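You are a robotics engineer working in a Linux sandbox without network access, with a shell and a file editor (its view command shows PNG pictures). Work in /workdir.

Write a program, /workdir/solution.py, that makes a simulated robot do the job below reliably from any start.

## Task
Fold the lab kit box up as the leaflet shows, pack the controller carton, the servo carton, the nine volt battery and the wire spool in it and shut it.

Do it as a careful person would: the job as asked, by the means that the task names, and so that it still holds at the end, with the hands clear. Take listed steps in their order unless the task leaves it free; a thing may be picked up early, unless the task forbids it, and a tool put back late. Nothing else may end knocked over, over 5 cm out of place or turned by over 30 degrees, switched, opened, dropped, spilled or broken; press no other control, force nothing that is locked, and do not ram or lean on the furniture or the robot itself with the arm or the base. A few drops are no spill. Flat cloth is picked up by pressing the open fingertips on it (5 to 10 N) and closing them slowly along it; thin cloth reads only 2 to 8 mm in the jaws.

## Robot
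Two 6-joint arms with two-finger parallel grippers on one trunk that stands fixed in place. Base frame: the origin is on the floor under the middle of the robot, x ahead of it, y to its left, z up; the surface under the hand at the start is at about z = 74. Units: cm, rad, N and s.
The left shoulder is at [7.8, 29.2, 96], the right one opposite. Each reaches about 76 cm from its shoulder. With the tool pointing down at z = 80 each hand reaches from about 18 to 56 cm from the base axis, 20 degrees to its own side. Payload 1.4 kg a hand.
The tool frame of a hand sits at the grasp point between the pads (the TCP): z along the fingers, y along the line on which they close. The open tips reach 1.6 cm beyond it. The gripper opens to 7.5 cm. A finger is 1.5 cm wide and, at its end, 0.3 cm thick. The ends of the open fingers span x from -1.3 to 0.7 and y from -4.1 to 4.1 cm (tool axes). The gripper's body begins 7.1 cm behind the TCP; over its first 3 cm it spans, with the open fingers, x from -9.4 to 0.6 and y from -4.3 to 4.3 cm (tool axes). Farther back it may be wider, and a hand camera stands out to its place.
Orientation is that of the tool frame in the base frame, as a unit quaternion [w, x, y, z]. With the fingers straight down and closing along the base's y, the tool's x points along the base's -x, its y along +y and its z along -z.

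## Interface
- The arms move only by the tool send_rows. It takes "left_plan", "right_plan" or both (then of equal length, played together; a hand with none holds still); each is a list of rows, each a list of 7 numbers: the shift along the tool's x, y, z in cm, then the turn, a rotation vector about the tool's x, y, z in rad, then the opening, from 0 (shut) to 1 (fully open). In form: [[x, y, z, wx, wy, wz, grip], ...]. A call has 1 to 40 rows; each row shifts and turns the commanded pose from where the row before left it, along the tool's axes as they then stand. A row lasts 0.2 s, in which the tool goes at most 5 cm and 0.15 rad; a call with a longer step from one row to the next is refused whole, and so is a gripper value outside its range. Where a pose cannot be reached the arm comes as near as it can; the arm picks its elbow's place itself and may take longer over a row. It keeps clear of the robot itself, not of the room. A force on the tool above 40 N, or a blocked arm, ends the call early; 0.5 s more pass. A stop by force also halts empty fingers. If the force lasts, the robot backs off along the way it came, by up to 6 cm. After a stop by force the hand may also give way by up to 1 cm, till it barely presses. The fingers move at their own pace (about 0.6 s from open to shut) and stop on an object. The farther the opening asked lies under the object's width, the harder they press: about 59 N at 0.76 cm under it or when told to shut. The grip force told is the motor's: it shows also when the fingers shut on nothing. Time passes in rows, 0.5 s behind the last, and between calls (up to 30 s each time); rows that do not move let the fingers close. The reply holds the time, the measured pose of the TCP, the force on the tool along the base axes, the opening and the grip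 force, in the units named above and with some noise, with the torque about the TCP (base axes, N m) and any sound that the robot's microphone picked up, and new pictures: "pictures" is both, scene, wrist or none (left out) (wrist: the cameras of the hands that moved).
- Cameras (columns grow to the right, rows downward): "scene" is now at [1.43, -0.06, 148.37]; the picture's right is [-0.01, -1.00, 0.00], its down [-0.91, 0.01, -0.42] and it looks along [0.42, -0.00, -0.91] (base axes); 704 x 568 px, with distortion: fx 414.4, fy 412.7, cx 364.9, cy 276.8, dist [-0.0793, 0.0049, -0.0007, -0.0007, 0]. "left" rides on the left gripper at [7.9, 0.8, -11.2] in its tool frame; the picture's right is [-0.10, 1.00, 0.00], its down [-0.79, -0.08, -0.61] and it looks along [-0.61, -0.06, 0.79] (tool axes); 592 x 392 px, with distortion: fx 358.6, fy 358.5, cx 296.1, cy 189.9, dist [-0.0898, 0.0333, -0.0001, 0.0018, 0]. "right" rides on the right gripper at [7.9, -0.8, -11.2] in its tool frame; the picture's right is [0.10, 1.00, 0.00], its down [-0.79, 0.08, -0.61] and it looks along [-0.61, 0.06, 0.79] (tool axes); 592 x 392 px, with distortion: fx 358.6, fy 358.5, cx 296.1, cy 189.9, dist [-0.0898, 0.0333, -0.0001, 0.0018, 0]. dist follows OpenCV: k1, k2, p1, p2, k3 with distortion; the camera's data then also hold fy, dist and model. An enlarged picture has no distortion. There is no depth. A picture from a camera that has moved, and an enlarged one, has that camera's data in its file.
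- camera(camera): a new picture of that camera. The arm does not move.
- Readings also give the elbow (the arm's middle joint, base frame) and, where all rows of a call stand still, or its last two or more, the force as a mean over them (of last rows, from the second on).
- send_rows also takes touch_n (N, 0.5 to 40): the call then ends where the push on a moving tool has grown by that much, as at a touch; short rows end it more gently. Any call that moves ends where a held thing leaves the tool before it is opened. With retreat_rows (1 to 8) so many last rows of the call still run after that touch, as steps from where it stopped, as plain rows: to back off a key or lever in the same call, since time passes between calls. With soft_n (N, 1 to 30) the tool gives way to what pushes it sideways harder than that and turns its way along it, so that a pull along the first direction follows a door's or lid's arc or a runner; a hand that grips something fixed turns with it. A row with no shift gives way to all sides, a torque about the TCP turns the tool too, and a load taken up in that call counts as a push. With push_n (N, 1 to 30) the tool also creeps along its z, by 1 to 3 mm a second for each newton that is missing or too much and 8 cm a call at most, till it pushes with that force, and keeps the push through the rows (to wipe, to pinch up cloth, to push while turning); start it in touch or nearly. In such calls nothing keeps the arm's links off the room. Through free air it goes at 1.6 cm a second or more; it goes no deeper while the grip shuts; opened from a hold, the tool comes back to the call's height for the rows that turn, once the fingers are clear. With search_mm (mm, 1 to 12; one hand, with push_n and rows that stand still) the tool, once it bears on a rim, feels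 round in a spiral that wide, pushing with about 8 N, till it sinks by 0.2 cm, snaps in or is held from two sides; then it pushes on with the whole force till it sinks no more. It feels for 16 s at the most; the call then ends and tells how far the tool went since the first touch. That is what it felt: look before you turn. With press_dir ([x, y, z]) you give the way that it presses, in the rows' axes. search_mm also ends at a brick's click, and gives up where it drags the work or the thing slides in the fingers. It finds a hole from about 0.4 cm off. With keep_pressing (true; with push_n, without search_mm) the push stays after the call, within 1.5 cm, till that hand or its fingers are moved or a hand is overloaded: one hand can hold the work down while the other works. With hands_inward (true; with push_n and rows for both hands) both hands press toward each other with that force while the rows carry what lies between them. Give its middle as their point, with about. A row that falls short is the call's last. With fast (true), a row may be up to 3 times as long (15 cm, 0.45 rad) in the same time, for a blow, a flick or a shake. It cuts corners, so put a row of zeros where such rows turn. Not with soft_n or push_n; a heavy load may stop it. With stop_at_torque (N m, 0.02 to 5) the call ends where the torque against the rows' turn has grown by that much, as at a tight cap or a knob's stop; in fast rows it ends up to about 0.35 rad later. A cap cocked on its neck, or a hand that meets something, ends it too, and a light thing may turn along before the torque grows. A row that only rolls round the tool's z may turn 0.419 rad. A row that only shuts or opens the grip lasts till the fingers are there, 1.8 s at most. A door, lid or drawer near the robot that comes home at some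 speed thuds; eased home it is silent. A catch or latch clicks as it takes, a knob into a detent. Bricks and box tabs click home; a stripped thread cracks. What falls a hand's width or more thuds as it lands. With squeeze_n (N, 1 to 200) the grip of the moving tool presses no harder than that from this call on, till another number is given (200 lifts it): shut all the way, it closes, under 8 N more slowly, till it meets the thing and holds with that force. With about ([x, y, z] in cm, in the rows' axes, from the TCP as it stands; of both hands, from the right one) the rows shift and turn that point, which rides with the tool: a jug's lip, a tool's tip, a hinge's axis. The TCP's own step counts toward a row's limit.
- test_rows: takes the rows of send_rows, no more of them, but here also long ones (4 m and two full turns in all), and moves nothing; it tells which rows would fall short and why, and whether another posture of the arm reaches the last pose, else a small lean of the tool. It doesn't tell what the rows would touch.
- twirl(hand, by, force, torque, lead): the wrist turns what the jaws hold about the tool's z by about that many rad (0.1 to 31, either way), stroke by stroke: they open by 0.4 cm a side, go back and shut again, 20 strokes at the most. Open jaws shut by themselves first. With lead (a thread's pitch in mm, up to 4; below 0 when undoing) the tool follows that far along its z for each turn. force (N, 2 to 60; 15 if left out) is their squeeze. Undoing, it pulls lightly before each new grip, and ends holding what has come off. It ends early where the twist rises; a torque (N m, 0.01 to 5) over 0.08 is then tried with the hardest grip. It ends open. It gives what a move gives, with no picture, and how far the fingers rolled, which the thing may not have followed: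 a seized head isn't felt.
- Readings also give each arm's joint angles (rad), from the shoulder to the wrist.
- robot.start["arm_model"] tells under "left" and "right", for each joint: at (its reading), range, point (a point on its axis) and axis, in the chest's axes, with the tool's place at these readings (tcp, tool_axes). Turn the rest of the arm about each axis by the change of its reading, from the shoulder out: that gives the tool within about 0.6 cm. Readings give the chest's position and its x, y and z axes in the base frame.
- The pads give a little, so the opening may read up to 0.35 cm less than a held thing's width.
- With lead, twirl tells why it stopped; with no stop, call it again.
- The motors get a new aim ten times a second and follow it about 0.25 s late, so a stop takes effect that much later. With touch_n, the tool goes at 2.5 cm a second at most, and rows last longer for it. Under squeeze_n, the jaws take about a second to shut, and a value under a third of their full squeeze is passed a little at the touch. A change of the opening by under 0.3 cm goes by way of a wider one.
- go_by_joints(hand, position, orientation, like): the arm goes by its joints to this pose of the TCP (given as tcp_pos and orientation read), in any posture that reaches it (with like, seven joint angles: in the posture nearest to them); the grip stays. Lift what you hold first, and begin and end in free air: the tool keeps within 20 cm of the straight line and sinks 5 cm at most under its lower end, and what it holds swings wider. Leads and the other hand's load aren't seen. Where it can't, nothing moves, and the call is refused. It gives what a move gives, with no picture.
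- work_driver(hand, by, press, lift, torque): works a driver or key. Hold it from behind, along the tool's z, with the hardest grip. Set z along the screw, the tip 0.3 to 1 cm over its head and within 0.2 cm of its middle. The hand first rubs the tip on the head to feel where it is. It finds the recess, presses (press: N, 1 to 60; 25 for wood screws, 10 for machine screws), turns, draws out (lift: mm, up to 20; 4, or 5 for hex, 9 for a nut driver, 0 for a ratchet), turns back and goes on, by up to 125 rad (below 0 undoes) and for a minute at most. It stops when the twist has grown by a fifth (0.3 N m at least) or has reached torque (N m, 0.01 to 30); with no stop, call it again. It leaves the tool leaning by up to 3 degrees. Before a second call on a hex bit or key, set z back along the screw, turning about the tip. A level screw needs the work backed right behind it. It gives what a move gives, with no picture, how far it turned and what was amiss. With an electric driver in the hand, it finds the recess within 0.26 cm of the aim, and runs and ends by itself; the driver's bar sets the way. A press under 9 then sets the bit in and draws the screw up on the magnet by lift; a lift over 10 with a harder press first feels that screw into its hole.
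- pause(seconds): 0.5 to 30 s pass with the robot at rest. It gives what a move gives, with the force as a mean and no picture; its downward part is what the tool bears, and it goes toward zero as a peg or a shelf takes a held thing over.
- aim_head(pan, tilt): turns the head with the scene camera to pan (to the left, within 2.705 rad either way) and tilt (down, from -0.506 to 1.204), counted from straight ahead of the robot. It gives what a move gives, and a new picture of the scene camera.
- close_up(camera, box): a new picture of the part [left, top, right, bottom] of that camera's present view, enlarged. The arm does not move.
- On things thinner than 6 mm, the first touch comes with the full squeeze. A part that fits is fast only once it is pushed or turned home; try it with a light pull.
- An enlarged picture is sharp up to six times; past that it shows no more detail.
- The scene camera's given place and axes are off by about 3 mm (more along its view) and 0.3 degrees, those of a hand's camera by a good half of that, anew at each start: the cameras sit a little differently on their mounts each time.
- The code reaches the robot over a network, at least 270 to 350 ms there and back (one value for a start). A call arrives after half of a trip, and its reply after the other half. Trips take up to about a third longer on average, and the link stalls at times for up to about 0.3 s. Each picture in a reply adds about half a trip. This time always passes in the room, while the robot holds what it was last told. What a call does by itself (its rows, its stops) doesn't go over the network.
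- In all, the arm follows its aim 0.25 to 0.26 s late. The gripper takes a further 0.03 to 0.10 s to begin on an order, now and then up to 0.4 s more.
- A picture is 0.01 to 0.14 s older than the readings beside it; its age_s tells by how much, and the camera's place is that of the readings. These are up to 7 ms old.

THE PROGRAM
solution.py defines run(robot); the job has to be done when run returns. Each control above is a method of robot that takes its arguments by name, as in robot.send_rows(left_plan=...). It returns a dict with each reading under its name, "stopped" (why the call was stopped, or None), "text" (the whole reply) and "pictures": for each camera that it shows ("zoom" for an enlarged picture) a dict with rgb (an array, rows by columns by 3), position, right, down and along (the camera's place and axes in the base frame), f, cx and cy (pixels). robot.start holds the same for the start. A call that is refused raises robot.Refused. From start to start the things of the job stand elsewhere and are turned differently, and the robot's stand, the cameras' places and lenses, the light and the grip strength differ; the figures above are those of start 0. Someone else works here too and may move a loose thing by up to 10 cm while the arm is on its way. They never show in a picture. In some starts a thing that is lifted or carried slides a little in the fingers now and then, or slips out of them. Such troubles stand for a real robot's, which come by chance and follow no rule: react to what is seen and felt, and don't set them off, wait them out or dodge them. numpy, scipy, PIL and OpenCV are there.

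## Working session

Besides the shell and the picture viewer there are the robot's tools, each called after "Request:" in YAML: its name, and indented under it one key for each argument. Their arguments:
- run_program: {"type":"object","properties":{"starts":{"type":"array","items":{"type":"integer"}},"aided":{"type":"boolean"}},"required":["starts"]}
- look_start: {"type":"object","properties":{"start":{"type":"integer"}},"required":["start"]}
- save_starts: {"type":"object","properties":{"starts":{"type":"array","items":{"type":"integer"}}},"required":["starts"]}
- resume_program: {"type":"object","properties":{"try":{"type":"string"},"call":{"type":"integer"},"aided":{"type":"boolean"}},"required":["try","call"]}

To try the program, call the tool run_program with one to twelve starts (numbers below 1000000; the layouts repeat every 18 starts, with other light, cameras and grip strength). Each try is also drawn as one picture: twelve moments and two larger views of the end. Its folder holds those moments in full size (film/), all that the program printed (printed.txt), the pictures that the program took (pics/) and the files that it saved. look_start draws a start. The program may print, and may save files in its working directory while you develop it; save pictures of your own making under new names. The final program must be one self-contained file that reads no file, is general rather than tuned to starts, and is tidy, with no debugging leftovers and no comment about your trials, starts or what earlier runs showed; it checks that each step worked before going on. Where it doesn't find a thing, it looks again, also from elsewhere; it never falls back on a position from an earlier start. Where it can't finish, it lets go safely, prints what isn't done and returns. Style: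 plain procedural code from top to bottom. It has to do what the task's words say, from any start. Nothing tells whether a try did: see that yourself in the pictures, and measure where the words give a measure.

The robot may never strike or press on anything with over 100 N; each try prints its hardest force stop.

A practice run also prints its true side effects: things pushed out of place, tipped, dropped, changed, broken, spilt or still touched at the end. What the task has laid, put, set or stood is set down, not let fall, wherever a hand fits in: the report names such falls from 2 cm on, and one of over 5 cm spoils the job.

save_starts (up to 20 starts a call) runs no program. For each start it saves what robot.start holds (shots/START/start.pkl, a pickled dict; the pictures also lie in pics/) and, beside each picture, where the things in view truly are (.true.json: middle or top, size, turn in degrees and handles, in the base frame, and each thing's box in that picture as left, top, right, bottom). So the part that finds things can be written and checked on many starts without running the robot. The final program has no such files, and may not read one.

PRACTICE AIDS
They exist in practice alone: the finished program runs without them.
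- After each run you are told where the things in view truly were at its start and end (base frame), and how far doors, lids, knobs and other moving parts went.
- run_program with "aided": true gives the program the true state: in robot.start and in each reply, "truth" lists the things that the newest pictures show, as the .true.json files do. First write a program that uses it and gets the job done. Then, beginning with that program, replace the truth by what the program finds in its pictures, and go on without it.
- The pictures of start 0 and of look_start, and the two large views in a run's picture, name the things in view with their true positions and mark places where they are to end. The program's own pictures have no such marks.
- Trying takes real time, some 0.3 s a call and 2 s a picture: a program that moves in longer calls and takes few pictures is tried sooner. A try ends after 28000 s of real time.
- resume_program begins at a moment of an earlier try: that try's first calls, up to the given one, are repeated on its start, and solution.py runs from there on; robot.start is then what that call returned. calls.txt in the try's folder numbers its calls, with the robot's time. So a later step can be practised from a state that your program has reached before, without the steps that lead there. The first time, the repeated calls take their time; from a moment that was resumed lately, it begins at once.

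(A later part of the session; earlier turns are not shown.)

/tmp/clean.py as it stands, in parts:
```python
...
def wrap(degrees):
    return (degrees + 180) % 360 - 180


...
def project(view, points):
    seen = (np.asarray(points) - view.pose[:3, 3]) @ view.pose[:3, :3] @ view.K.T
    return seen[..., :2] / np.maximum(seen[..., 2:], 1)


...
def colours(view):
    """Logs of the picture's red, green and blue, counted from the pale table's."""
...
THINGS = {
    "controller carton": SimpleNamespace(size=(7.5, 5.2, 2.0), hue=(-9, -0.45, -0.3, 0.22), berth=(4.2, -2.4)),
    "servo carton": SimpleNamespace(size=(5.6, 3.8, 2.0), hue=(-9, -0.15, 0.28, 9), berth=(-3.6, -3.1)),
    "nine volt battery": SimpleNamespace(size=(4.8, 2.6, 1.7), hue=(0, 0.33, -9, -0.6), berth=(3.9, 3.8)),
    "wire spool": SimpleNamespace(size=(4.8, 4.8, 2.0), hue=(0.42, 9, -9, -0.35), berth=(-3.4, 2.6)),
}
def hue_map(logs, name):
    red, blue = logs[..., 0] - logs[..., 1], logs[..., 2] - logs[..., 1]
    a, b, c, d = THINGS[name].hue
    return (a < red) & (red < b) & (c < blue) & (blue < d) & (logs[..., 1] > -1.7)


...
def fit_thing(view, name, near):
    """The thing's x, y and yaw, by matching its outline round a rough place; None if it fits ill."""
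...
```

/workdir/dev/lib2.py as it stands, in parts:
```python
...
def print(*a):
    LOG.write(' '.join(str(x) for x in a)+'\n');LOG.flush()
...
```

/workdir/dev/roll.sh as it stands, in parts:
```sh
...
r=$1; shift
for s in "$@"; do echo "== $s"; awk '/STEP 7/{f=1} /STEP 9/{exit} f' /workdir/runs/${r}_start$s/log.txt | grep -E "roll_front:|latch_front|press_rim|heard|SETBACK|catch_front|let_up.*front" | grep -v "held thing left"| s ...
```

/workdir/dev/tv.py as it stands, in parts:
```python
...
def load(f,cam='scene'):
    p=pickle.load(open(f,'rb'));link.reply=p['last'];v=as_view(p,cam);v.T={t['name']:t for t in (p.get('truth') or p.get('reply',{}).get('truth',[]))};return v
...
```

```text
truly, parts that move: lab kit box left side turns from 90 (shut) to 0 (open) degrees: 0 at the start, 0 to 159.9 on the way, 90 at the end; lab kit box left front ear turns from 90 (shut) to 0 (open) degrees: -0 at the start, -74.9 to 142 on the way, 89.6 at the end; lab kit box right side turns from 90 (shut) to 0 (open) degrees: 0 at the start, 0 to 159.8 on the way, 90 at the end; lab kit box right back ear turns from 90 (shut) to 0 (open) degrees: 0 at the start, -74.6 to 157.6 on the way, 89.5 at the end; lab kit box left back ear turns from 90 (shut) to 0 (open) degrees: 0 at the start, -74.9 to 158.5 on the way, 89.5 at the end; lab kit box right front ear turns from 90 (shut) to 0 (open) degrees: -0 at the start, -74.6 to 141.7 on the way, 89.6 at the end; lab kit box front wall turns from 90 (shut) to 0 (open) degrees: -0 at the start, -0.1 to 91 on the way, 89.5 at the end; lab kit box right lid wing turns from 90 (shut) to 0 (open) degrees: 0 at the start, 0 to 154.3 on the way, 90.4 at the end
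The box is folded, packed and shut.

start 46: the program ran to its end; ended at 1029 s after 366 calls; force stops 0; side effects: none; picture: runs/071_start46/film.png
truly, at the start (base frame, cm): lab kit box middle [40.1, -1.7, 74.1], turned -92.0 degrees; controller carton middle [48.0, 35.5, 75.0], turned -101.0 degrees; lab kit box inside top [40.2, -1.7, 74.3], turned -92.0 degrees; servo carton middle [52.7, 19.9, 75.0], turned -23.0 degrees; nine volt battery middle [33.7, -25.5, 74.8], turned -46.0 degrees; wire spool middle [50.3, -26.4, 75.0], turned 127.0 degrees; lab kit box right front ear middle [29.3, -13.6, 74.1], turned to -0.0 degrees (shut 90.0, open 0.0); lab kit box right side middle [39.6, -14.0, 74.1], turned to 0.0 degrees (shut 90.0, open 0.0); lab kit box left front ear middle [30.3, 11.0, 74.1], turned to -0.0 degrees (shut 90.0, open 0.0)
truly, at the end (base frame, cm): lab kit box middle [39.2, 4.7, 74.1], turned 175.0 degrees; servo carton middle [42.9, 7.5, 75.3], turned -5.0 degrees; lab kit box wall top middle [39.9, 12.0, 79.5], turned to 89.3 degrees (shut 90.0, open 0.0); lab kit box front wall middle [39.9, 12.3, 76.8], turned to 89.5 degrees (shut 90.0, open 0.0); lab kit box inner wall middle [39.9, 11.6, 76.9], turned to 90.0 degrees (shut 90.0, open 0.0); lab kit box lid flap middle [39.8, 11.2, 77.1], turned to 86.9 degrees (shut 90.0, open 0.0); lab kit box right side middle [29.6, 5.6, 76.8], turned to 89.9 degrees (shut 90.0, open 0.0); lab kit box right lid wing middle [30.0, 5.1, 77.4], turned to 89.5 degrees (shut 90.0, open 0.0)
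truly, parts that move: lab kit box right front ear turns from 90 (shut) to 0 (open) degrees: -0 at the start, -76.5 to 141.2 on the way, 89.6 at the end; lab kit box right side turns from 90 (shut) to 0 (open) degrees: 0 at the start, 0 to 160.4 on the way, 89.9 at the end; lab kit box left front ear turns from 90 (shut) to 0 (open) degrees: -0 at the start, -75.2 to 141.4 on the way, 89.6 at the end; lab kit box left side turns from 90 (shut) to 0 (open) degrees: 0 at the start, 0 to 160 on the way, 89.9 at the end; lab kit box back wall turns from 90 (shut) to 0 (open) degrees: -0 at the start, -1 to 90.5 on the way, 87.6 at the end; lab kit box left back ear turns from 90 (shut) to 0 (open) degrees: 0 at the start, -75.2 to 156.5 on the way, 89.5 at the end; lab kit box front wall turns from 90 (shut) to 0 (open) degrees: -0 at the start, -0.1 to 91 on the way, 89.5 at the end; lab kit box wall top turns from 90 (shut) to 0 (open) degrees: -0 at the start, -0 to 96.9 on the way, 89.3 at the end
the wire spool slipped out
the controller carton slipped out
The box is folded, packed and shut.

start 47: the program ran to its end; ended at 980 s after 332 calls; force stops 0; side effects: none; picture: runs/071_start47/film.png
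truly, at the start (base frame, cm): lab kit box middle [32.3, 10.5, 74.1], turned -77.0 degrees; controller carton middle [29.8, 33.9, 75.0], turned -11.0 degrees; lab kit box inside top [32.5, 10.6, 74.3], turned -77.0 degrees; servo carton middle [39.3, 46.6, 75.0], turned -99.0 degrees; nine volt battery middle [54.4, -23.6, 74.8], turned -152.0 degrees; wire spool middle [50.8, -11.2, 75.0], turned -136.0 degrees; lab kit box left side middle [29.5, 22.5, 74.1], turned to 0.0 degrees (shut 90.0, open 0.0); lab kit box left back ear middle [39.5, 24.9, 74.1], turned to 0.0 degrees (shut 90.0, open 0.0); lab kit box left front ear middle [19.5, 20.1, 74.1], turned to -0.0 degrees (shut 90.0, open 0.0); lab kit box back wall middle [42.4, 12.9, 74.1], turned to -0.0 degrees (shut 90.0, open 0.0); lab kit box front wall middle [22.3, 8.1, 74.1], turned to -0.0 degrees (shut 90.0, open 0.0); lab kit box left lid wing middle [49.6, 26.2, 74.1], turned to 0.0 degrees (shut 90.0, open 0.0); lab kit box wall top middle [19.4, 7.4, 74.1], turned to -0.0 degrees (shut 90.0, open 0.0); lab kit box inner wall middle [16.5, 6.8, 74.1], turned to -0.0 degrees (shut 90.0, open 0.0); lab kit box lid middle [51.9, 15.2, 74.1], turned to -0.0 degrees (shut 90.0, open 0.0); lab kit box right side middle [35.2, -1.5, 74.1], turned to 0.0 degrees (shut 90.0, open 0.0)
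truly, at the end (base frame, cm): lab kit box middle [39.1, 4.3, 74.1], turned 174.0 degrees; servo carton middle [42.9, 7.1, 75.3], turned 176.0 degrees; lab kit box wall top middle [39.8, 11.6, 79.5], turned to 90.0 degrees (shut 90.0, open 0.0); lab kit box front wall middle [39.9, 11.9, 76.8], turned to 89.5 degrees (shut 90.0, open 0.0); lab kit box inner wall middle [39.8, 11.2, 76.8], turned to 89.2 degrees (shut 90.0, open 0.0); lab kit box lid flap middle [39.7, 10.7, 77.2], turned to 87.3 degrees (shut 90.0, open 0.0); lab kit box right side middle [29.5, 5.2, 76.8], turned to 89.7 degrees (shut 90.0, open 0.0); lab kit box right lid wing middle [29.9, 4.8, 77.4], turned to 89.6 degrees (shut 90.0, open 0.0)
truly, parts that move: lab kit box left side turns from 90 (shut) to 0 (open) degrees: 0 at the start, 0 to 160.2 on the way, 89.3 at the end; lab kit box left back ear turns from 90 (shut) to 0 (open) degrees: 0 at the start, -75.9 to 156.8 on the way, 84.6 at the end; lab kit box left front ear turns from 90 (shut) to 0 (open) degrees: -0 at the start, -75.9 to 141.7 on the way, 89.6 at the end; lab kit box back wall turns from 90 (shut) to 0 (open) degrees: -0 at the start, -0.7 to 90.5 on the way, 87.6 at the end; lab kit box front wall turns from 90 (shut) to 0 (open) degrees: -0 at the start, -0.1 to 90.9 on the way, 89.5 at the end; lab kit box left lid wing turns from 90 (shut) to 0 (open) degrees: 0 at the start, -0.1 to 156.8 on the way, 91.4 at the end; lab kit box wall top turns from 90 (shut) to 0 (open) degrees: -0 at the start, -0 to 98 on the way, 90 at the end; lab kit box inner wall turns from 90 (shut) to 0 (open) degrees: -0 at the start, -0 to 109.6 on the way, 89.2 at the end
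the wire spool is not in the box
The box is folded, packed and shut.

start 48: the program ran to its end; ended at 1063 s after 378 calls; force stops 0; side effects: none; picture: runs/071_start48/film.png
truly, at the start (base frame, cm): lab kit box middle [37.2, -2.6, 74.1], turned -100.0 degrees; controller carton middle [26.0, 29.9, 75.0], turned -31.0 degrees; lab kit box inside top [37.3, -2.6, 74.3], turned -100.0 degrees; servo carton middle [19.0, 18.9, 75.0], turned 168.0 degrees; nine volt battery middle [28.4, -22.1, 74.8], turned 94.0 degrees; wire spool middle [18.5, -21.3, 75.0], turned 73.0 degrees; lab kit box left front ear middle [29.2, 11.3, 74.1], turned to -0.0 degrees (shut 90.0, open 0.0); lab kit box right side middle [35.0, -14.7, 74.1], turned to 0.0 degrees (shut 90.0, open 0.0); lab kit box right front ear middle [24.9, -12.9, 74.1], turned to -0.0 degrees (shut 90.0, open 0.0); lab kit box left side middle [39.3, 9.5, 74.1], turned to 0.0 degrees (shut 90.0, open 0.0); lab kit box front wall middle [27.0, -0.8, 74.1], turned to -0.0 degrees (shut 90.0, open 0.0); lab kit box wall top middle [24.0, -0.3, 74.1], turned to -0.0 degrees (shut 90.0, open 0.0); lab kit box right back ear middle [45.1, -16.5, 74.1], turned to 0.0 degrees (shut 90.0, open 0.0); lab kit box inner wall middle [21.2, 0.2, 74.1], turned to -0.0 degrees (shut 90.0, open 0.0); lab kit box back wall middle [47.3, -4.4, 74.1], turned to -0.0 degrees (shut 90.0, open 0.0); lab kit box left back ear middle [49.4, 7.7, 74.1], turned to 0.0 degrees (shut 90.0, open 0.0)
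truly, at the end (base frame, cm): lab kit box middle [39.2, 4.2, 74.1], turned 174.0 degrees; servo carton middle [42.7, 6.8, 75.3], turned 173.0 degrees; box leaflet middle [58.0, 44.2, 87.3], turned -84.0 degrees; lab kit box wall top middle [39.9, 11.5, 79.4], turned to 91.3 degrees (shut 90.0, open 0.0); lab kit box front wall middle [40.0, 11.9, 76.8], turned to 89.5 degrees (shut 90.0, open 0.0); lab kit box inner wall middle [39.9, 11.2, 76.8], turned to 87.9 degrees (shut 90.0, open 0.0); lab kit box lid flap middle [39.9, 10.7, 77.1], turned to 86.7 degrees (shut 90.0, open 0.0); lab kit box right side middle [29.6, 5.3, 76.8], turned to 89.7 degrees (shut 90.0, open 0.0); lab kit box right lid wing middle [30.0, 4.8, 77.3], turned to 90.6 degrees (shut 90.0, open 0.0)
truly, parts that move: lab kit box left front ear turns from 90 (shut) to 0 (open) degrees: -0 at the start, -76.1 to 141.5 on the way, 89.6 at the end; lab kit box right side turns from 90 (shut) to 0 (open) degrees: 0 at the start, 0 to 160.3 on the way, 89.7 at the end; lab kit box right front ear turns from 90 (shut) to 0 (open) degrees: -0 at the start, -76.3 to 141.3 on the way, 89.6 at the end; lab kit box left side turns from 90 (shut) to 0 (open) degrees: 0 at the start, 0 to 160.3 on the way, 89.5 at the end; lab kit box front wall turns from 90 (shut) to 0 (open) degrees: -0 at the start, -0.1 to 91 on the way, 89.5 at the end; lab kit box wall top turns from 90 (shut) to 0 (open) degrees: -0 at the start, -0 to 97.2 on the way, 91.3 at the end; lab kit box right back ear turns from 90 (shut) to 0 (open) degrees: 0 at the start, -76.3 to 157.5 on the way, 89.5 at the end; lab kit box inner wall turns from 90 (shut) to 0 (open) degrees: -0 at the start, -0 to 110.4 on the way, 87.9 at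 the end
the nine volt battery slipped out
the wire spool was not gripped
The box is folded, packed and shut.

start 52: the program ran to its end; ended at 1003 s after 345 calls; force stops 0; side effects: none; picture: runs/071_start52/film.png
truly, at the start (base frame, cm): lab kit box middle [39.3, -4.5, 74.1], turned -69.0 degrees; controller carton middle [34.2, 14.1, 75.0], turned -178.0 degrees; lab kit box inside top [39.5, -4.5, 74.3], turned -69.0 degrees; servo carton middle [27.8, 23.7, 75.0], turned -111.0 degrees; nine volt battery middle [41.7, -41.6, 74.8], turned 132.0 degrees; wire spool middle [26.9, -29.3, 75.0], turned -98.0 degrees; lab kit box right front ear middle [34.1, -19.7, 74.1], turned to -0.0 degrees (shut 90.0, open 0.0); lab kit box right side middle [43.7, -16.0, 74.1], turned to 0.0 degrees (shut 90.0, open 0.0); lab kit box left front ear middle [25.4, 3.3, 74.1], turned to -0.0 degrees (shut 90.0, open 0.0); lab kit box left side middle [34.9, 7.0, 74.1], turned to 0.0 degrees (shut 90.0, open 0.0); lab kit box front wall middle [29.7, -8.2, 74.1], turned to -0.0 degrees (shut 90.0, open 0.0); lab kit box wall top middle [26.9, -9.3, 74.1], turned to -0.0 degrees (shut 90.0, open 0.0); lab kit box inner wall middle [24.1, -10.3, 74.1], turned to -0.0 degrees (shut 90.0, open 0.0); lab kit box right back ear middle [53.3, -12.4, 74.1], turned to 0.0 degrees (shut 90.0, open 0.0); lab kit box left back ear middle [44.5, 10.6, 74.1], turned to 0.0 degrees (shut 90.0, open 0.0); lab kit box back wall middle [49.0, -0.9, 74.1], turned to -0.0 degrees (shut 90.0, open 0.0)
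truly, at the end (base frame, cm): lab kit box middle [39.1, 4.2, 74.1], turned 174.0 degrees; servo carton middle [43.0, 6.9, 75.3], turned 174.0 degrees; lab kit box wall top middle [39.9, 11.5, 79.4], turned to 91.1 degrees (shut 90.0, open 0.0); lab kit box front wall middle [40.0, 11.8, 76.8], turned to 89.5 degrees (shut 90.0, open 0.0); lab kit box inner wall middle [39.9, 11.1, 76.8], turned to 88.1 degrees (shut 90.0, open 0.0); lab kit box lid flap middle [39.8, 10.7, 77.1], turned to 86.9 degrees (shut 90.0, open 0.0); lab kit box right side middle [29.5, 5.2, 76.8], turned to 89.7 degrees (shut 90.0, open 0.0); lab kit box right lid wing middle [29.9, 4.8, 77.4], turned to 89.8 degrees (shut 90.0, open 0.0)
truly, parts that move: lab kit box right front ear turns from 90 (shut) to 0 (open) degrees: -0 at the start, -75.5 to 141.4 on the way, 89.6 at the end; lab kit box right side turns from 90 (shut) to 0 (open) degrees: 0 at the start, 0 to 160.1 on the way, 89.7 at the end; lab kit box left front ear turns from 90 (shut) to 0 (open) degrees: -0 at the start, -76.9 to 142.2 on the way, 89.6 at the end; lab kit box left side turns from 90 (shut) to 0 (open) degrees: 0 at the start, 0 to 160.5 on the way, 89.4 at the end; lab kit box front wall turns from 90 (shut) to 0 (open) degrees: -0 at the start, -0.1 to 90.9 on the way, 89.5 at the end; lab kit box wall top turns from 90 (shut) to 0 (open) degrees: -0 at the start, -0 to 97.9 on the way, 91.1 at the end; lab kit box inner wall turns from 90 (shut) to 0 (open) degrees: -0 at the start, -0 to 110.1 on the way, 88.1 at the end; lab kit box right back ear turns from 90 (shut) to 0 (open) degrees: 0 at the start, -75.5 to 157.2 on the way, 89.5 at the end
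The box is folded, packed and shut.

start 53: the program ran to its end; ended at 1024 s after 349 calls; force stops 0; side effects: none; picture: runs/071_start53/film.png
truly, at the start (base frame, cm): lab kit box middle [42.3, 5.2, 74.1], turned -85.0 degrees; controller carton middle [34.1, 37.4, 75.0], turned 147.0 degrees; lab kit box inside top [42.5, 5.3, 74.3], turned -85.0 degrees; servo carton middle [45.9, 29.2, 75.0], turned 92.0 degrees; nine volt battery middle [34.3, -15.4, 74.8], turned 24.0 degrees; wire spool middle [43.7, -24.8, 75.0], turned -83.0 degrees; lab kit box right front ear middle [33.2, -7.9, 74.1], turned to -0.0 degrees (shut 90.0, open 0.0); lab kit box left front ear middle [31.0, 16.6, 74.1], turned to -0.0 degrees (shut 90.0, open 0.0); lab kit box left side middle [41.2, 17.5, 74.1], turned to 0.0 degrees (shut 90.0, open 0.0); lab kit box right side middle [43.4, -7.0, 74.1], turned to 0.0 degrees (shut 90.0, open 0.0); lab kit box front wall middle [32.0, 4.3, 74.1], turned to -0.0 degrees (shut 90.0, open 0.0); lab kit box wall top middle [29.0, 4.0, 74.1], turned to -0.0 degrees (shut 90.0, open 0.0); lab kit box inner wall middle [26.1, 3.8, 74.1], turned to -0.0 degrees (shut 90.0, open 0.0); lab kit box left back ear middle [51.4, 18.4, 74.1], turned to 0.0 degrees (shut 90.0, open 0.0); lab kit box back wall middle [52.6, 6.2, 74.1], turned to -0.0 degrees (shut 90.0, open 0.0); lab kit box right back ear middle [53.6, -6.1, 74.1], turned to 0.0 degrees (shut 90.0, open 0.0)
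truly, at the end (base frame, cm): lab kit box middle [38.8, 3.8, 74.1], turned 174.0 degrees; servo carton middle [42.5, 6.5, 75.3], turned 174.0 degrees; lab kit box wall top middle [39.6, 11.1, 79.5], turned to 89.8 degrees (shut 90.0, open 0.0); lab kit box front wall middle [39.6, 11.5, 76.8], turned to 89.5 degrees (shut 90.0, open 0.0); lab kit box inner wall middle [39.6, 10.7, 76.8], turned to 89.5 degrees (shut 90.0, open 0.0); lab kit box lid flap middle [39.5, 10.3, 77.1], turned to 87.0 degrees (shut 90.0, open 0.0); box leaflet middle [66.2, 51.4, 87.3], turned -69.0 degrees; lab kit box right side middle [29.2, 4.9, 76.8], turned to 89.7 degrees (shut 90.0, open 0.0); lab kit box right lid wing middle [29.6, 4.5, 77.4], turned to 88.9 degrees (shut 90.0, open 0.0)
truly, parts that move: lab kit box right front ear turns from 90 (shut) to 0 (open) degrees: -0 at the start, -75.9 to 141.5 on the way, 89.6 at the end; lab kit box left front ear turns from 90 (shut) to 0 (open) degrees: -0 at the start, -76.3 to 141.5 on the way, 89.6 at the end; lab kit box left side turns from 90 (shut) to 0 (open) degrees: 0 at the start, 0 to 160.3 on the way, 89.3 at the end; lab kit box right side turns from 90 (shut) to 0 (open) degrees: 0 at the start, 0 to 160.2 on the way, 89.7 at the end; lab kit box front wall turns from 90 (shut) to 0 (open) degrees: -0 at the start, -0.1 to 91 on the way, 89.5 at the end; lab kit box wall top turns from 90 (shut) to 0 (open) degrees: -0 at the start, -0 to 97.8 on the way, 89.8 at the end; lab kit box inner wall turns from 90 (shut) to 0 (open) degrees: -0 at the start, -0 to 108.8 on the way, 89.5 at the end; lab kit box left back ear turns from 90 (shut) to 0 (open) degrees: 0 at the start, -76.3 to 157.1 on the way, 88.2 at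 the end
the wire spool was not gripped
The box is folded, packed and shut.
```

```bash
cd /workdir; for d in runs/071_*; do echo "== $d" ; grep -E "latch_front|SETBACK|heard" $d/log.txt | sed -E 's/^ *[0-9]+ +[0-9]+ +//; s/(rfe|lfe|rs|ls|rbe|lbe|front|inner)=[0-9.]+ ?//g; s/latch_front:1.//; s/l\[.*\] g/g/; s/box\[.*\]//' | tr '\n' ' ' | tr -s ' ' | cut -c1-700; echo; done
```

```text
== runs/071_start36
63 g1.81 N12 | 70 g2.21 N1 | 63 g0.86 N60 | rim=69.2 66 g0.90 N16 | 66 g0.94 N8 | rim=75.6 66 g0.94 N8 | rim=77.0 66 g0.94 N7 | rim=78.1 67 g0.94 N7 | 72 g2.74 N0 | NOTE press_rim:1298 heard: click, click 

== runs/071_start37
63 g1.78 N11 | 70 g2.28 N3 | 63 g0.85 N36 | rim=69.8 66 g0.85 N36 | 66 g0.84 N37 | 66 g0.84 N36 | 66 g0.84 N36 | 67 g0.84 N36 | 70 g1.25 N0 | 63 g0.86 N24 | 66 g0.86 N24 | rim=70.8 66 g0.86 N25 | 66 g0.86 N24 | 66 g0.86 N24 | 67 g0.86 N24 | 70 g1.23 N0 | rim=69.6 63 g0.82 N52 | 66 g0.87 N13 | rim=73.7 66 g0.88 N11 | rim=76.6 NOTE 66 heard: click, click 66 g0.93 N6 | rim=81.0 66 g0.93 N6 | 67 g0.92 N6 | 72 g2.76 N0 | 

== runs/071_start38
63 g1.65 N12 | 70 g1.99 N1 | rim=77.1 63 g0.81 N60 | rim=67.8 66 g0.89 N15 | rim=70.4 66 g0.93 N8 | rim=77.1 66 g0.92 N8 | 66 g0.92 N8 | rim=78.3 67 g0.93 N5 | 72 g2.74 N0 | NOTE press_rim:1298 heard: click, click 

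== runs/071_start39
63 g1.71 N11 | 70 g2.12 N1 | 63 g0.85 N51 | rim=70.3 66 g0.92 N13 | 66 g0.93 N11 | rim=73.5 66 g0.93 N6 | rim=78.3 66 g0.93 N6 | 67 g0.93 N6 | 72 g2.73 N0 | NOTE press_rim:1298 heard: click, click SETBACK pack:1471 the wire spool is not in the box SETBACK pack:1460 the box does not look as it should SETBACK recover:1540 the box does not look as it should SETBACK pick:892 there is no way to grip the wire spool SETBACK recover:1540 the box does not look as it should SETBACK recover:1540 the box does not look as it should SETBACK recover:1540 the box does not look as it should 

== runs/071_start40
SETBACK pick:918 the controller carton was not gripped 63 g1.73 N12 | rim=80.0 70 g2.17 N1 | rim=81.3 63 g0.86 N57 | rim=68.8 66 g0.90 N14 | rim=69.8 66 g0.92 N7 | rim=77.2 66 g0.92 N7 | rim=78.2 66 g0.92 N8 | 67 g0.92 N8 | rim=79.2 72 g2.73 N0 | NOTE press_rim:1298 heard: click, click 

== runs/071_start41
63 g1.70 N9 | 70 g2.12 N1 | rim=77.4 63 g0.82 N58 | rim=69.1 66 g0.89 N15 | 66 g0.92 N8 | rim=76.2 66 g0.92 N8 | 66 g0.92 N8 | rim=77.6 67 g0.92 N8 | 72 g2.71 N0 | NOTE press_rim:1298 heard: click, click SETBACK pick:918 the wire spool was not gripped 

== runs/071_start42
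63 g1.70 N11 | 70 g2.16 N2 | 63 g0.85 N48 | rim=70.0 66 g0.91 N14 | rim=71.0 66 g0.94 N7 | rim=77.3 66 g0.94 N8 | rim=78.2 66 g0.94 N8 | 67 g0.94 N7 | 72 g2.72 N0 | NOTE press_rim:1298 heard: click, click 

== runs/071_start46
SETBACK carry:923 the wire spool slipped out 63 g1.72 N11 | 70 g2.16 N1 | 63 g0.85 N56 | rim=68.7 66 g0.90 N14 | rim=70.1 66 g0.93 N7 | rim=77.7 66 g0.93 N7 | rim=78.7 66 g0.93 N8 | 67 g0.93 N7 | rim=79.9 72 g2.72 N0 | NOTE press_rim:1298 heard: click, click SETBACK carry:923 the controller carton slipped out 

== runs/071_start47
63 g1.81 N11 | rim=87.6 70 g2.27 N3 | 63 g1.51 N44 | rim=76.8 70 g1.97 N3 | rim=78.3 63 g1.67 N6 | rim=80.6 70 g2.07 N1 | 63 g0.86 N53 | rim=70.6 66 g0.89 N14 | 66 g0.92 N12 | rim=74.9 NOTE 66 heard: click, click 66 g0.93 N6 | rim=80.7 66 g0.93 N6 | 67 g0.93 N6 | 72 g2.72 N0 | SETBACK pack:1471 the wire spool is not in the box 

== runs/071_start48
SETBACK carry:923 the nine volt battery slipped out SETBACK pick:918 the wire spool was not gripped 63 g1.78 N12 | 70 g2.20 N1 | rim=84.5 63 g0.84 N58 | rim=69.7 66 g0.90 N15 | rim=71.1 66 g0.91 N8 | rim=80.1 NOTE 66 heard: click, click 66 g0.91 N8 | 66 g0.91 N8 | 67 g0.91 N8 | 72 g2.72 N0 | 

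== runs/071_start52
63 g1.78 N11 | 70 g2.16 N2 | rim=85.4 63 g0.85 N34 | rim=70.0 66 g0.85 N33 | 66 g0.85 N33 | 66 g0.85 N33 | 66 g0.85 N34 | 67 g0.85 N33 | 70 g1.26 N0 | 63 g0.88 N26 | rim=74.9 66 g0.88 N26 | 66 g0.88 N26 | 66 g0.89 N26 | 66 g0.89 N26 | 67 g0.89 N26 | 70 g1.28 N0 | 63 g0.86 N54 | rim=76.4 66 g0.93 N14 | rim=78.0 NOTE 66 heard: click, click 66 g0.94 N6 | rim=81.9 66 g0.93 N6 | 66 g0.93 N6 | 67 g0.93 N7 | 72 g2.74 N0 | 

== runs/071_start53
SETBACK pick:918 the wire spool was not gripped 63 g1.69 N10 | 70 g2.09 N1 | rim=80.3 63 g0.82 N54 | rim=71.4 66 g0.90 N15 | 66 g0.94 N7 | rim=78.9 66 g0.94 N7 | 66 g0.94 N7 | rim=80.1 NOTE 67 heard: click, click 67 g0.94 N7 | 72 g2.74 N0 | 
```

```bash
cd /workdir; awk '/STEP 16/{f=1} f' runs/071_start39/log.txt | cut -c1-210 | head -42; echo; awk '/STEP 17/{f=1} /STEP 18/{exit} f' runs/071_start47/log.txt | cut -c1-200
```

```text
295  876 STEP 16 pack nine volt battery
297  876 THING nvb scene [ 43.1 -41.2 -45. ] err [ 0.  -0.2  0. ] z 74.8 tilt 0
298  876 LOOK misfit 0.023 err [-0.1 -0.2 -0.1]  cpu 0.9 | 
299  884 pick:896 r[-0.3 -0.   0.1] g7.50 | 
300  884 THING nvb right [ 43.3 -41.4 -44. ] err [ 0.2 -0.4  1. ] z 74.8 tilt 0
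301  887 pick:908 r[-0.3  0.2  0.1] g7.50 | 
302  891 pick:913 r[-0.1  0.2 -0.1] g2.53 | 
303  899 carry:923 r[ 0.1 -0.2 -0. ] g2.53 | 
304  901 carry:925 r[-0.   0.1 -0.3] g3.52 | 
305  903 pack:1467 r[-0.2 -0.   0.2] g3.52 | 
306  906 rest | 
308  906 THING nvb scene None err None z 75.1 tilt 0
309  906 LOOK misfit 0.023 err [-0.1 -0.2 -0.1]  cpu 1.1 | 
309  906 STEP 17 pack wire spool
311  906 THING ws scene [ 30.8 -40.9 -37. ] err [ 0.1 -0.4  0. ] z 75.0 tilt 0
312  906 LOOK misfit 0.023 err [-0.1 -0.2 -0.1]  cpu 1.2 | 
313  918 pick:896 r[-0.2 -0.   0. ] g7.50 | 
314  918 THING ws right [ 30.9 -41.  -14. ] err [ 0.2 -0.5  0. ] z 75.0 tilt 0
315  920 pick:908 r[-0.1  0.1  0. ] g7.50 | 
316  923 pick:913 r[ 0.1  0.1 -0. ] g4.71 | 
318  933 carry:923 r[-0.1 -0.2  0.1] g4.71 | 
319  936 carry:925 r[-0.1  0.1 -0.3] g5.73 | 
320  938 pack:1467 r[-0.4 -0.1  0.2] g5.73 | 
321  941 rest | 
323  941 THING ws scene [ 46.2  -1.3 -25. ] err [ 3.7 -3.3  0. ] z 75.3 tilt 0
324  941 LOOK misfit 0.025 err [-0.1 -0.2 -0.1]  cpu 0.7 | 
324  941 SETBACK pack:1471 the wire spool is not in the box
324  941 STEP 17 recover
328  946 LOOK misfit 0.011 err [-0.  -0.1  0.2] back 23/25? lid 9/7  cpu 2.9 | 
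328  946 STEP 17 pack wire spool
329  951 rest | 
331  951 THING ws scene [ 46.2  -0.8 -24. ] err [ 3.7 -2.8  0. ] z 75.3 tilt 0
332  959 pick:896 r[-0.3  0.2  0.4] g7.48 | back=16 flap=96 box[  32.4   18.2 -169.     0. ]
334  961 pick:896 r[-0.3  0.2  0.4] g7.48 | back=8 lid=5 box[  31.3   19.9 -169.     0. ]
336  967 rest | back=14 flap=71
338  967 THING ws scene [ 39.1  14.9 -10. ] err [ 3.8 -3.1  0. ] z 75.3 tilt 0
339  972 pick:896 l[0.  0.3 0.1] g7.48 | 
340  972 THING ws left [ 35.2  18.  -15. ] err [-0.1  0.   0. ] z 75.3 tilt 0
341  980 pick:896 l[-0.1  0.2  0. ] g7.48 | 
342  980 THING ws left [ 35.4  18.  -48. ] err [0.1 0.  0. ] z 75.3 tilt 0
343  984 pick:908 l[-0.3  0.3  1. ] g7.48 | back=11 lbe=77 box[  31.3   19.8 -169.     7. ]
344  986 pick:911 l[-0.2  0.   0.6] g7.48 | box[  31.5   19.7 -171.     1. ]

295  884 STEP 17 pack wire spool
297  884 THING ws scene [ 42.6 -41.1 -48. ] err [-0.2 -0.3  0. ] z 75.0 tilt 0
298  884 LOOK misfit 0.012 err [-0.1 -0.1 -0.1]  cpu 0.9 | 
299  894 pick:896 r[-0.2 -0.2 -0.2] g7.50 | 
300  894 THING ws right [ 42.9 -41.3 -13. ] err [ 0.1 -0.5 -0. ] z 75.0 tilt 0
301  897 pick:908 r[-0.2  0.1 -0.2] g7.50 | 
302  900 pick:913 r[-0.3  0.2 -0.2] g4.71 | 
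303  908 carry:923 r[-0.  -0.2 -0.1] g4.71 | 
304  911 carry:925 r[ 0.1  0.4 -0.6] g5.67 | lbe=85
305  913 pack:1467 r[-0.1 -0.  -0.1] g5.67 | 
306  916 rest | 
308  916 THING ws scene [ 45.9  -2.5 -30. ] err [ 3.7 -3.8  0. ] z 75.3 tilt 0
309  916 LOOK misfit 0.016 err [-0.1 -0.2 -0.3]  cpu 1.0 | 
309  916 SETBACK pack:1471 the wire spool is not in the box
309  916 STEP 17 recover
313  921 LOOK misfit 0.010 err [-0.1 -0.1 -0. ] back 24/27? lid 9/7  cpu 3.2 | 
313  921 STEP 17 pack wire spool
314  927 rest | 
316  927 THING ws scene [ 45.9  -2.5 -35. ] err [ 3.7 -3.8  0. ] z 75.3 tilt 0
```

```bash
cd /workdir/dev; cat > /tmp/v.py <<'E'
import pickle,sys
exec(open('/tmp/clean.py').read())
outs=[]
for f in sys.argv[1:]:
    d=pickle.load(open(f,'rb'));v=SimpleNamespace(**d['view']);v.rgb=cv2.imdecode(v.rgb,1)[...,::-1].copy()
    im=v.rgb[...,::-1].copy();logs=colours(v);h=hue_map(logs,d['name'])
    cv2.circle(im,project(v,np.r_[d['near'],75.6]).astype(int).tolist(),6,(0,0,255),2)
    m=im.copy();m[h]=(255,0,255)
    t=d['T'][d['name']]['centre'];print(f,d['near'],d['found'],t)
    outs.append(cv2.resize(np.hstack([im,m]),(700,350)))
cv2.imwrite('/tmp/a.png',np.vstack([np.hstack(outs[i:i+2]) for i in range(0,len(outs),2)]))
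E
python3 /tmp/v.py ../runs/071_start39/thing_{308,323}.pkl ../runs/071_start47/thing_{308,316}.pkl; ls ../runs/071_start39/pics | tail -40 | grep -v json| tr '\n' ' '; awk '$1>=316' ../runs/071_start47/log.txt | head -8 | cut -c1-150
```

```text
../runs/071_start39/thing_308.pkl [35.94322193  1.31621887] None [34.6, 1.6, 75.1]
../runs/071_start39/thing_323.pkl [42.82419771  1.93239105] [ 46.24282134  -1.29199973 -25.        ] [42.5, 2.0, 75.3]
../runs/071_start47/thing_308.pkl [42.48284559  1.14909477] [ 45.85639204  -2.48883078 -30.        ] [42.2, 1.3, 75.3]
../runs/071_start47/thing_316.pkl [42.48237764  1.14794561] [ 45.85590664  -2.48999138 -35.        ] [42.2, 1.3, 75.3]
393_zoom.png 396_scene.png 397_zoom.png 400_scene.png 401_zoom.png 403_scene.png 404_zoom.png 406_left.png 408_left.png 410_scene.png 411_zoom.png 417_scene.png 418_zoom.png 419_zoom.png 422_scene.png 423_zoom.png 426_scene.png 427_zoom.png 430_scene.png 431_zoom.png 316  927 THING ws scene [ 45.9  -2.5 -35. ] err [ 3.7 -3.8  0. ] z 75.3 tilt 0
316  927 STEP 18 shut_lid
317  932 shut_lid:1493 l[ 0.1 -0.  -0.1] g1.48 | 
318  932 LOOK misfit 0.010 err [-0.1 -0.1 -0. ]  cpu 1.0 | 
319  936 shut_lid:1495 l[ 0.2 -0.1 -0.5] g1.58 | 
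320  940 shut_lid:1496 r[-0.1  0.1 -0. ] g0.01 | 
321  945 push_lid:1488 r[ 0.2 -0.3  0.1] g0.01 | back=85 lid=17
322  948 push_lid:1488 r[ 0.1 -0.2 -0.2] g0.01 | back=90 lid=61
```

View /tmp/a.png

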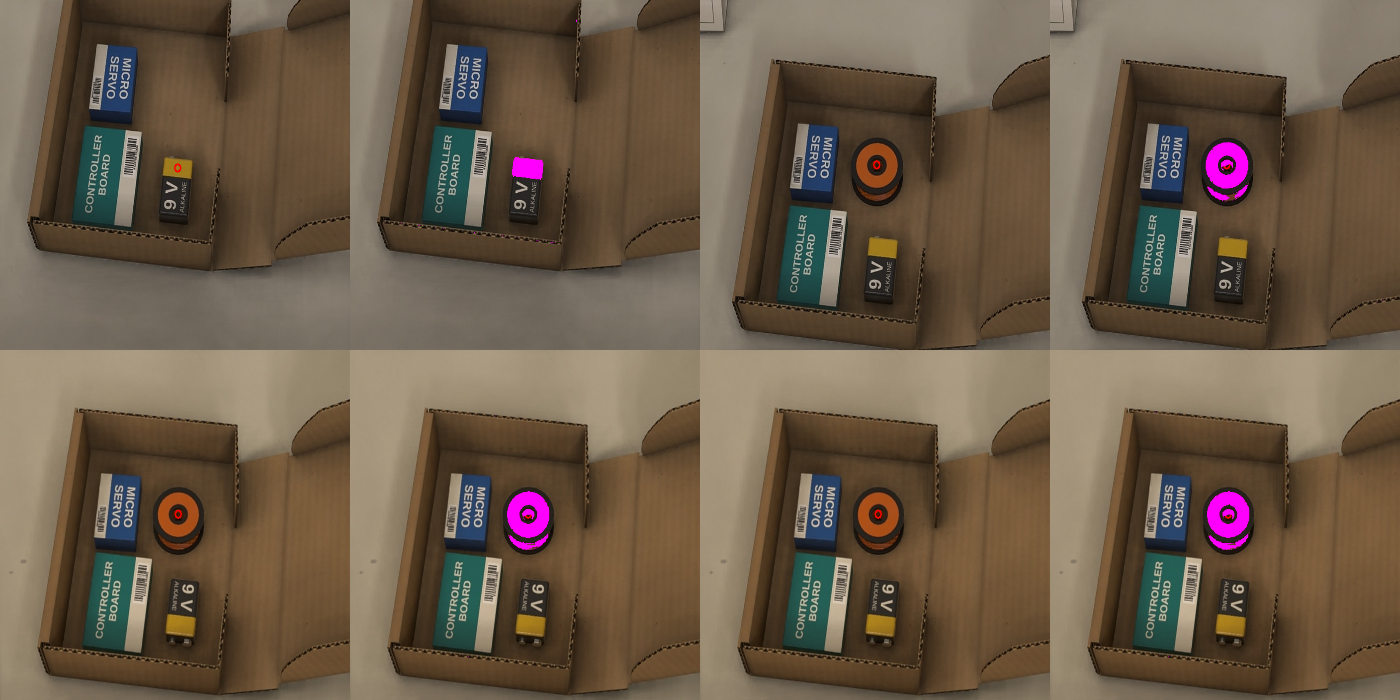

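```bash
cd /workdir/dev; for s in 46 48; do grep -h -B3 -A14 -E "SETBACK.*slipped" ../runs/071_start$s/log.txt | grep -E "NOTE|SETB|THING|pick:9[01]" | cut -c1-150; done; cat > /tmp/ev.py <<'E'
import pickle,sys,glob
from multiprocessing import Pool
exec(open('/tmp/clean.py').read())
cv2.setNumThreads(1)
def one(f):
    d=pickle.load(open(f,'rb'));v=SimpleNamespace(**d['view']);v.rgb=cv2.imdecode(v.rgb,1)[...,::-1].copy()
    n=d['name']
    if n not in d['fresh']: return None
    t=d['T'][n];p=fit_thing(v,n,d['near'])
    inbox=t['centre'][2]>75.05 or ('battery' in n and t['centre'][2]>74.95)
    e=None if p is None else (np.linalg.norm(p[:2]-t['centre'][:2]),abs(wrap(2*(p[2]-t['yaw']))/2*('spool' not in n)))
    return f[14:],n,v.camera=='scene',inbox,e,np.linalg.norm(d['near']-t['centre'][:2]),t['tilt']
fs=sorted(glob.glob('/workdir/runs/067*/thing_*.pkl')+glob.glob('/workdir/runs/07[1-9]*/thing_*.pkl'))
R=[r for r in Pool(8).map(one,fs) if r]
for n in THINGS:
  for sc,ib in ((1,0),(1,1),(0,0)):
    r=[x for x in R if x[1]==n and x[2]==sc and x[3]==ib];E=np.array([x[4] for x in r if x[4]] or [(0,0)])
    print(n,'scene' if sc else 'hand','inbox'*ib,len(r),'none',sum(x[4] is None for x in r),'mean',E.mean(0).round(2),'max',E.max(0).round(2),'near max %.1f'%max(x[5] for x in r))
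for x in R:
    if x[4] and (x[4][0]>1 or x[4][1]>8) or x[4] is None and not x[3]: print(x)
E
nproc; time python3 /tmp/ev.py
```

```text
 57  128 pick:908 r[0.  0.2 0.2] g7.52 | 
 58  131 pick:913 r[ 0.   0.  -0.2] g4.63 | 
 59  133    NOTE carry:923 stopped in row 8 (right hand): the held thing left the tool; the commanded pose is now the measured one
 60  137 SETBACK carry:923 the wire spool slipped out
 68  147 THING cc scene [  43.   40. -101.] err [0.2 0.  0. ] z 75.0 tilt 0
 70  147 THING sc scene [ 52.9  19.7 -23. ] err [ 0.2 -0.2  0. ] z 75.0 tilt 0
 72  147 THING nvb scene [ 33.5 -25.6 -44. ] err [-0.2 -0.1  2. ] z 74.8 tilt 0
 74  147 THING ws scene [ 50.1 -26.7 -48. ] err [ 0.1 -0.3  0. ] z 75.0 tilt 0
 76  158 THING ws right [ 50.2 -26.8 -52. ] err [ 0.2 -0.4 -0. ] z 75.0 tilt 0
 77  161 pick:908 r[0.  0.2 0.1] g7.48 | 
 78  164 pick:913 r[ 0.   0.1 -0.2] g4.73 | 
286  842 pick:908 l[-0.2 -0.5 -0. ] g7.51 | 
287  844 pick:913 l[-0.1 -0.5 -0.2] g5.06 | 
288  848    NOTE carry:923 stopped in row 12 (left hand): the held thing left the tool; the commanded pose is now the measured one
289  852 SETBACK carry:923 the controller carton slipped out
297  863 THING cc scene [  43.7   33.9 -116. ] err [ 0.1 -0.  -1. ] z 75.0 tilt 0
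300  869 THING cc left [  43.7   34.  -115. ] err [0.1 0.1 0. ] z 75.0 tilt 0
301  871 pick:908 l[-0.1 -0.1  0.1] g7.51 | 
302  874 pick:913 l[-0.  -0.1 -0.1] g5.07 | 
 57  125 pick:908 r[-0.2 -0.  -0. ] g7.53 | 
 58  129 pick:913 r[-0.1 -0.1 -0.2] g2.56 | 
 59  133    NOTE carry:923 stopped in row 14 (right hand): the held thing left the tool; the commanded pose is now the measured one
 59  133 SETBACK carry:923 the nine volt battery slipped out
 67  142 THING cc scene [ 30.8  39.9 -31. ] err [-0.2 -0.   0. ] z 75.0 tilt 0
 69  142 THING sc scene [ 18.8  19.  168. ] err [-0.2  0.1  0. ] z 75.0 tilt 0
 71  142 THING nvb scene [ 32.1 -34.6 -90. ] err [-0.2 -0.2  1. ] z 74.8 tilt 0
 73  142 THING ws scene None err None z 75.0 tilt 0
 75  153 THING nvb right [ 32.4 -35.2 -90. ] err [ 0.1 -0.8  1. ] z 74.8 tilt 0
 76  156 pick:908 r[-0.1  0.  -0. ] g7.44 | 
 77  160 pick:913 r[-0.1  0.1 -0.1] g2.55 | 
2
controller carton scene  77 none 0 mean [0.21 0.36] max [0.41 1.  ] near max 1.4
controller carton scene inbox 24 none 23 mean [1.75 2.  ] max [1.75 2.  ] near max 1.0
controller carton hand  45 none 0 mean [0.26 0.38] max [0.64 3.  ] near max 3.4
servo carton scene  81 none 0 mean [0.2  0.42] max [0.42 2.  ] near max 1.3
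servo carton scene inbox 24 none 24 mean [0. 0.] max [0 0] near max 0.7
servo carton hand  47 none 0 mean [0.28 0.6 ] max [1.21 2.  ] near max 1.2
nine volt battery scene  80 none 0 mean [0.24 1.41] max [0.42 4.  ] near max 1.7
nine volt battery scene inbox 24 none 21 mean [0.35 0.67] max [0.65 1.  ] near max 1.6
nine volt battery hand  48 none 0 mean [0.38 1.4 ] max [0.84 8.  ] near max 1.9
wire spool scene  84 none 4 mean [0.25 0.  ] max [0.51 0.  ] near max 1.1
wire spool scene inbox 31 none 0 mean [2.07 0.  ] max [5.38 0.  ] near max 1.4
wire spool hand  54 none 0 mean [0.32 0.  ] max [0.69 0.  ] near max 0.8
('067_start14/thing_331.pkl', 'wire spool', True, True, (np.float64(2.0837202758003452), np.float64(0.0)), np.float64(0.40247110774047884), 0)
('067_start16/thing_386.pkl', 'wire spool', True, True, (np.float64(3.0373038333270803), np.float64(0.0)), np.float64(0.578814201190471), 0)
('067_start24/thing_433.pkl', 'wire spool', True, True, (np.float64(1.3043392123257107), np.float64(0.0)), np.float64(0.43899689182634205), 0)
('067_start30/thing_045.pkl', 'wire spool', True, False, None, np.float64(1.122973929615844), 0)
('067_start30/thing_085.pkl', 'wire spool', True, False, None, np.float64(1.0965880011592417), 0)
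('067_start30/thing_368.pkl', 'wire spool', True, True, (np.float64(5.377623777352866), np.float64(0.0)), np.float64(0.40858805859535374), 0)
('067_start33/thing_413.pkl', 'wire spool', True, True, (np.float64(2.038635478438187), np.float64(0.0)), np.float64(0.33351562746765334), 0)
('067_start7/thing_312.pkl', 'wire spool', True, True, (np.float64(5.115093516668087), np.float64(0.0)), np.float64(0.529985464757602), 0)
('067_start8/thing_065.pkl', 'servo carton', False, False, (np.float64(1.0767119676762649), np.float64(0.0)), np.float64(0.41305118931008794), 0)
('071_start36/thing_322.pkl', 'wire spool', True, True, (np.float64(5.173631908994603), np.float64(0.0)), np.float64(0.3531285430514191), 0)
('071_start39/thing_323.pkl', 'wire spool', True, True, (np.float64(5.016022919545686), np.float64(0.0)), np.float64(0.3311723515373469), 0)
('071_start39/thing_331.pkl', 'wire spool', True, True, (np.float64(4.638039041273706), np.float64(0.0)), np.float64(0.32566361979303554), 0)
('071_start39/thing_338.pkl', 'wire spool', True, True, (np.float64(4.919691897171546), np.float64(0.0)), np.float64(0.222646882150086), 0)
('071_start39/thing_350.pkl', 'wire spool', True, True, (np.float64(1.6854346476048483), np.float64(0.0)), np.float64(1.4026350393080926), 38)
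('071_start39/thing_362.pkl', 'wire spool', True, True, (np.float64(1.6398652122005237), np.float64(0.0)), np.float64(1.400971860665797), 38)
('071_start39/thing_369.pkl', 'wire spool', True, True, (np.float64(1.6849404468398725), np.float64(0.0)), np.float64(1.4012267480432234), 38)
('071_start39/thing_376.pkl', 'wire spool', True, True, (np.float64(1.4271428985293781), np.float64(0.0)), np.float64(0.5358887583019576), 0)
('071_start40/thing_350.pkl', 'wire spool', True, True, (np.float64(3.6250259378767935), np.float64(0.0)), np.float64(0.3203447118627273), 0)
('071_start47/thing_308.pkl', 'wire spool', True, True, (np.float64(5.2654004059320885), np.float64(0.0)), np.float64(0.320583871807829), 0)
('071_start47/thing_316.pkl', 'wire spool', True, True, (np.float64(5.265898595372703), np.float64(0.0)), np.float64(0.3207143084962778), 0)
('071_start48/thing_045.pkl', 'wire spool', True, False, None, np.float64(0.9133438870119985), 0)
('071_start48/thing_073.pkl', 'wire spool', True, False, None, np.float64(0.9129920207577257), 0)
('071_start48/thing_112.pkl', 'servo carton', False, False, (np.float64(1.2065937737443633), np.float64(0.0)), np.float64(0.6931915399906547), 0)
('071_start48/thing_320.pkl', 'controller carton', True, True, (np.float64(1.7488702531363423), np.float64(2.0)), np.float64(0.733717277395527), 0)
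real	2m49.400s
user	5m26.321s
sys	0m5.019s
```

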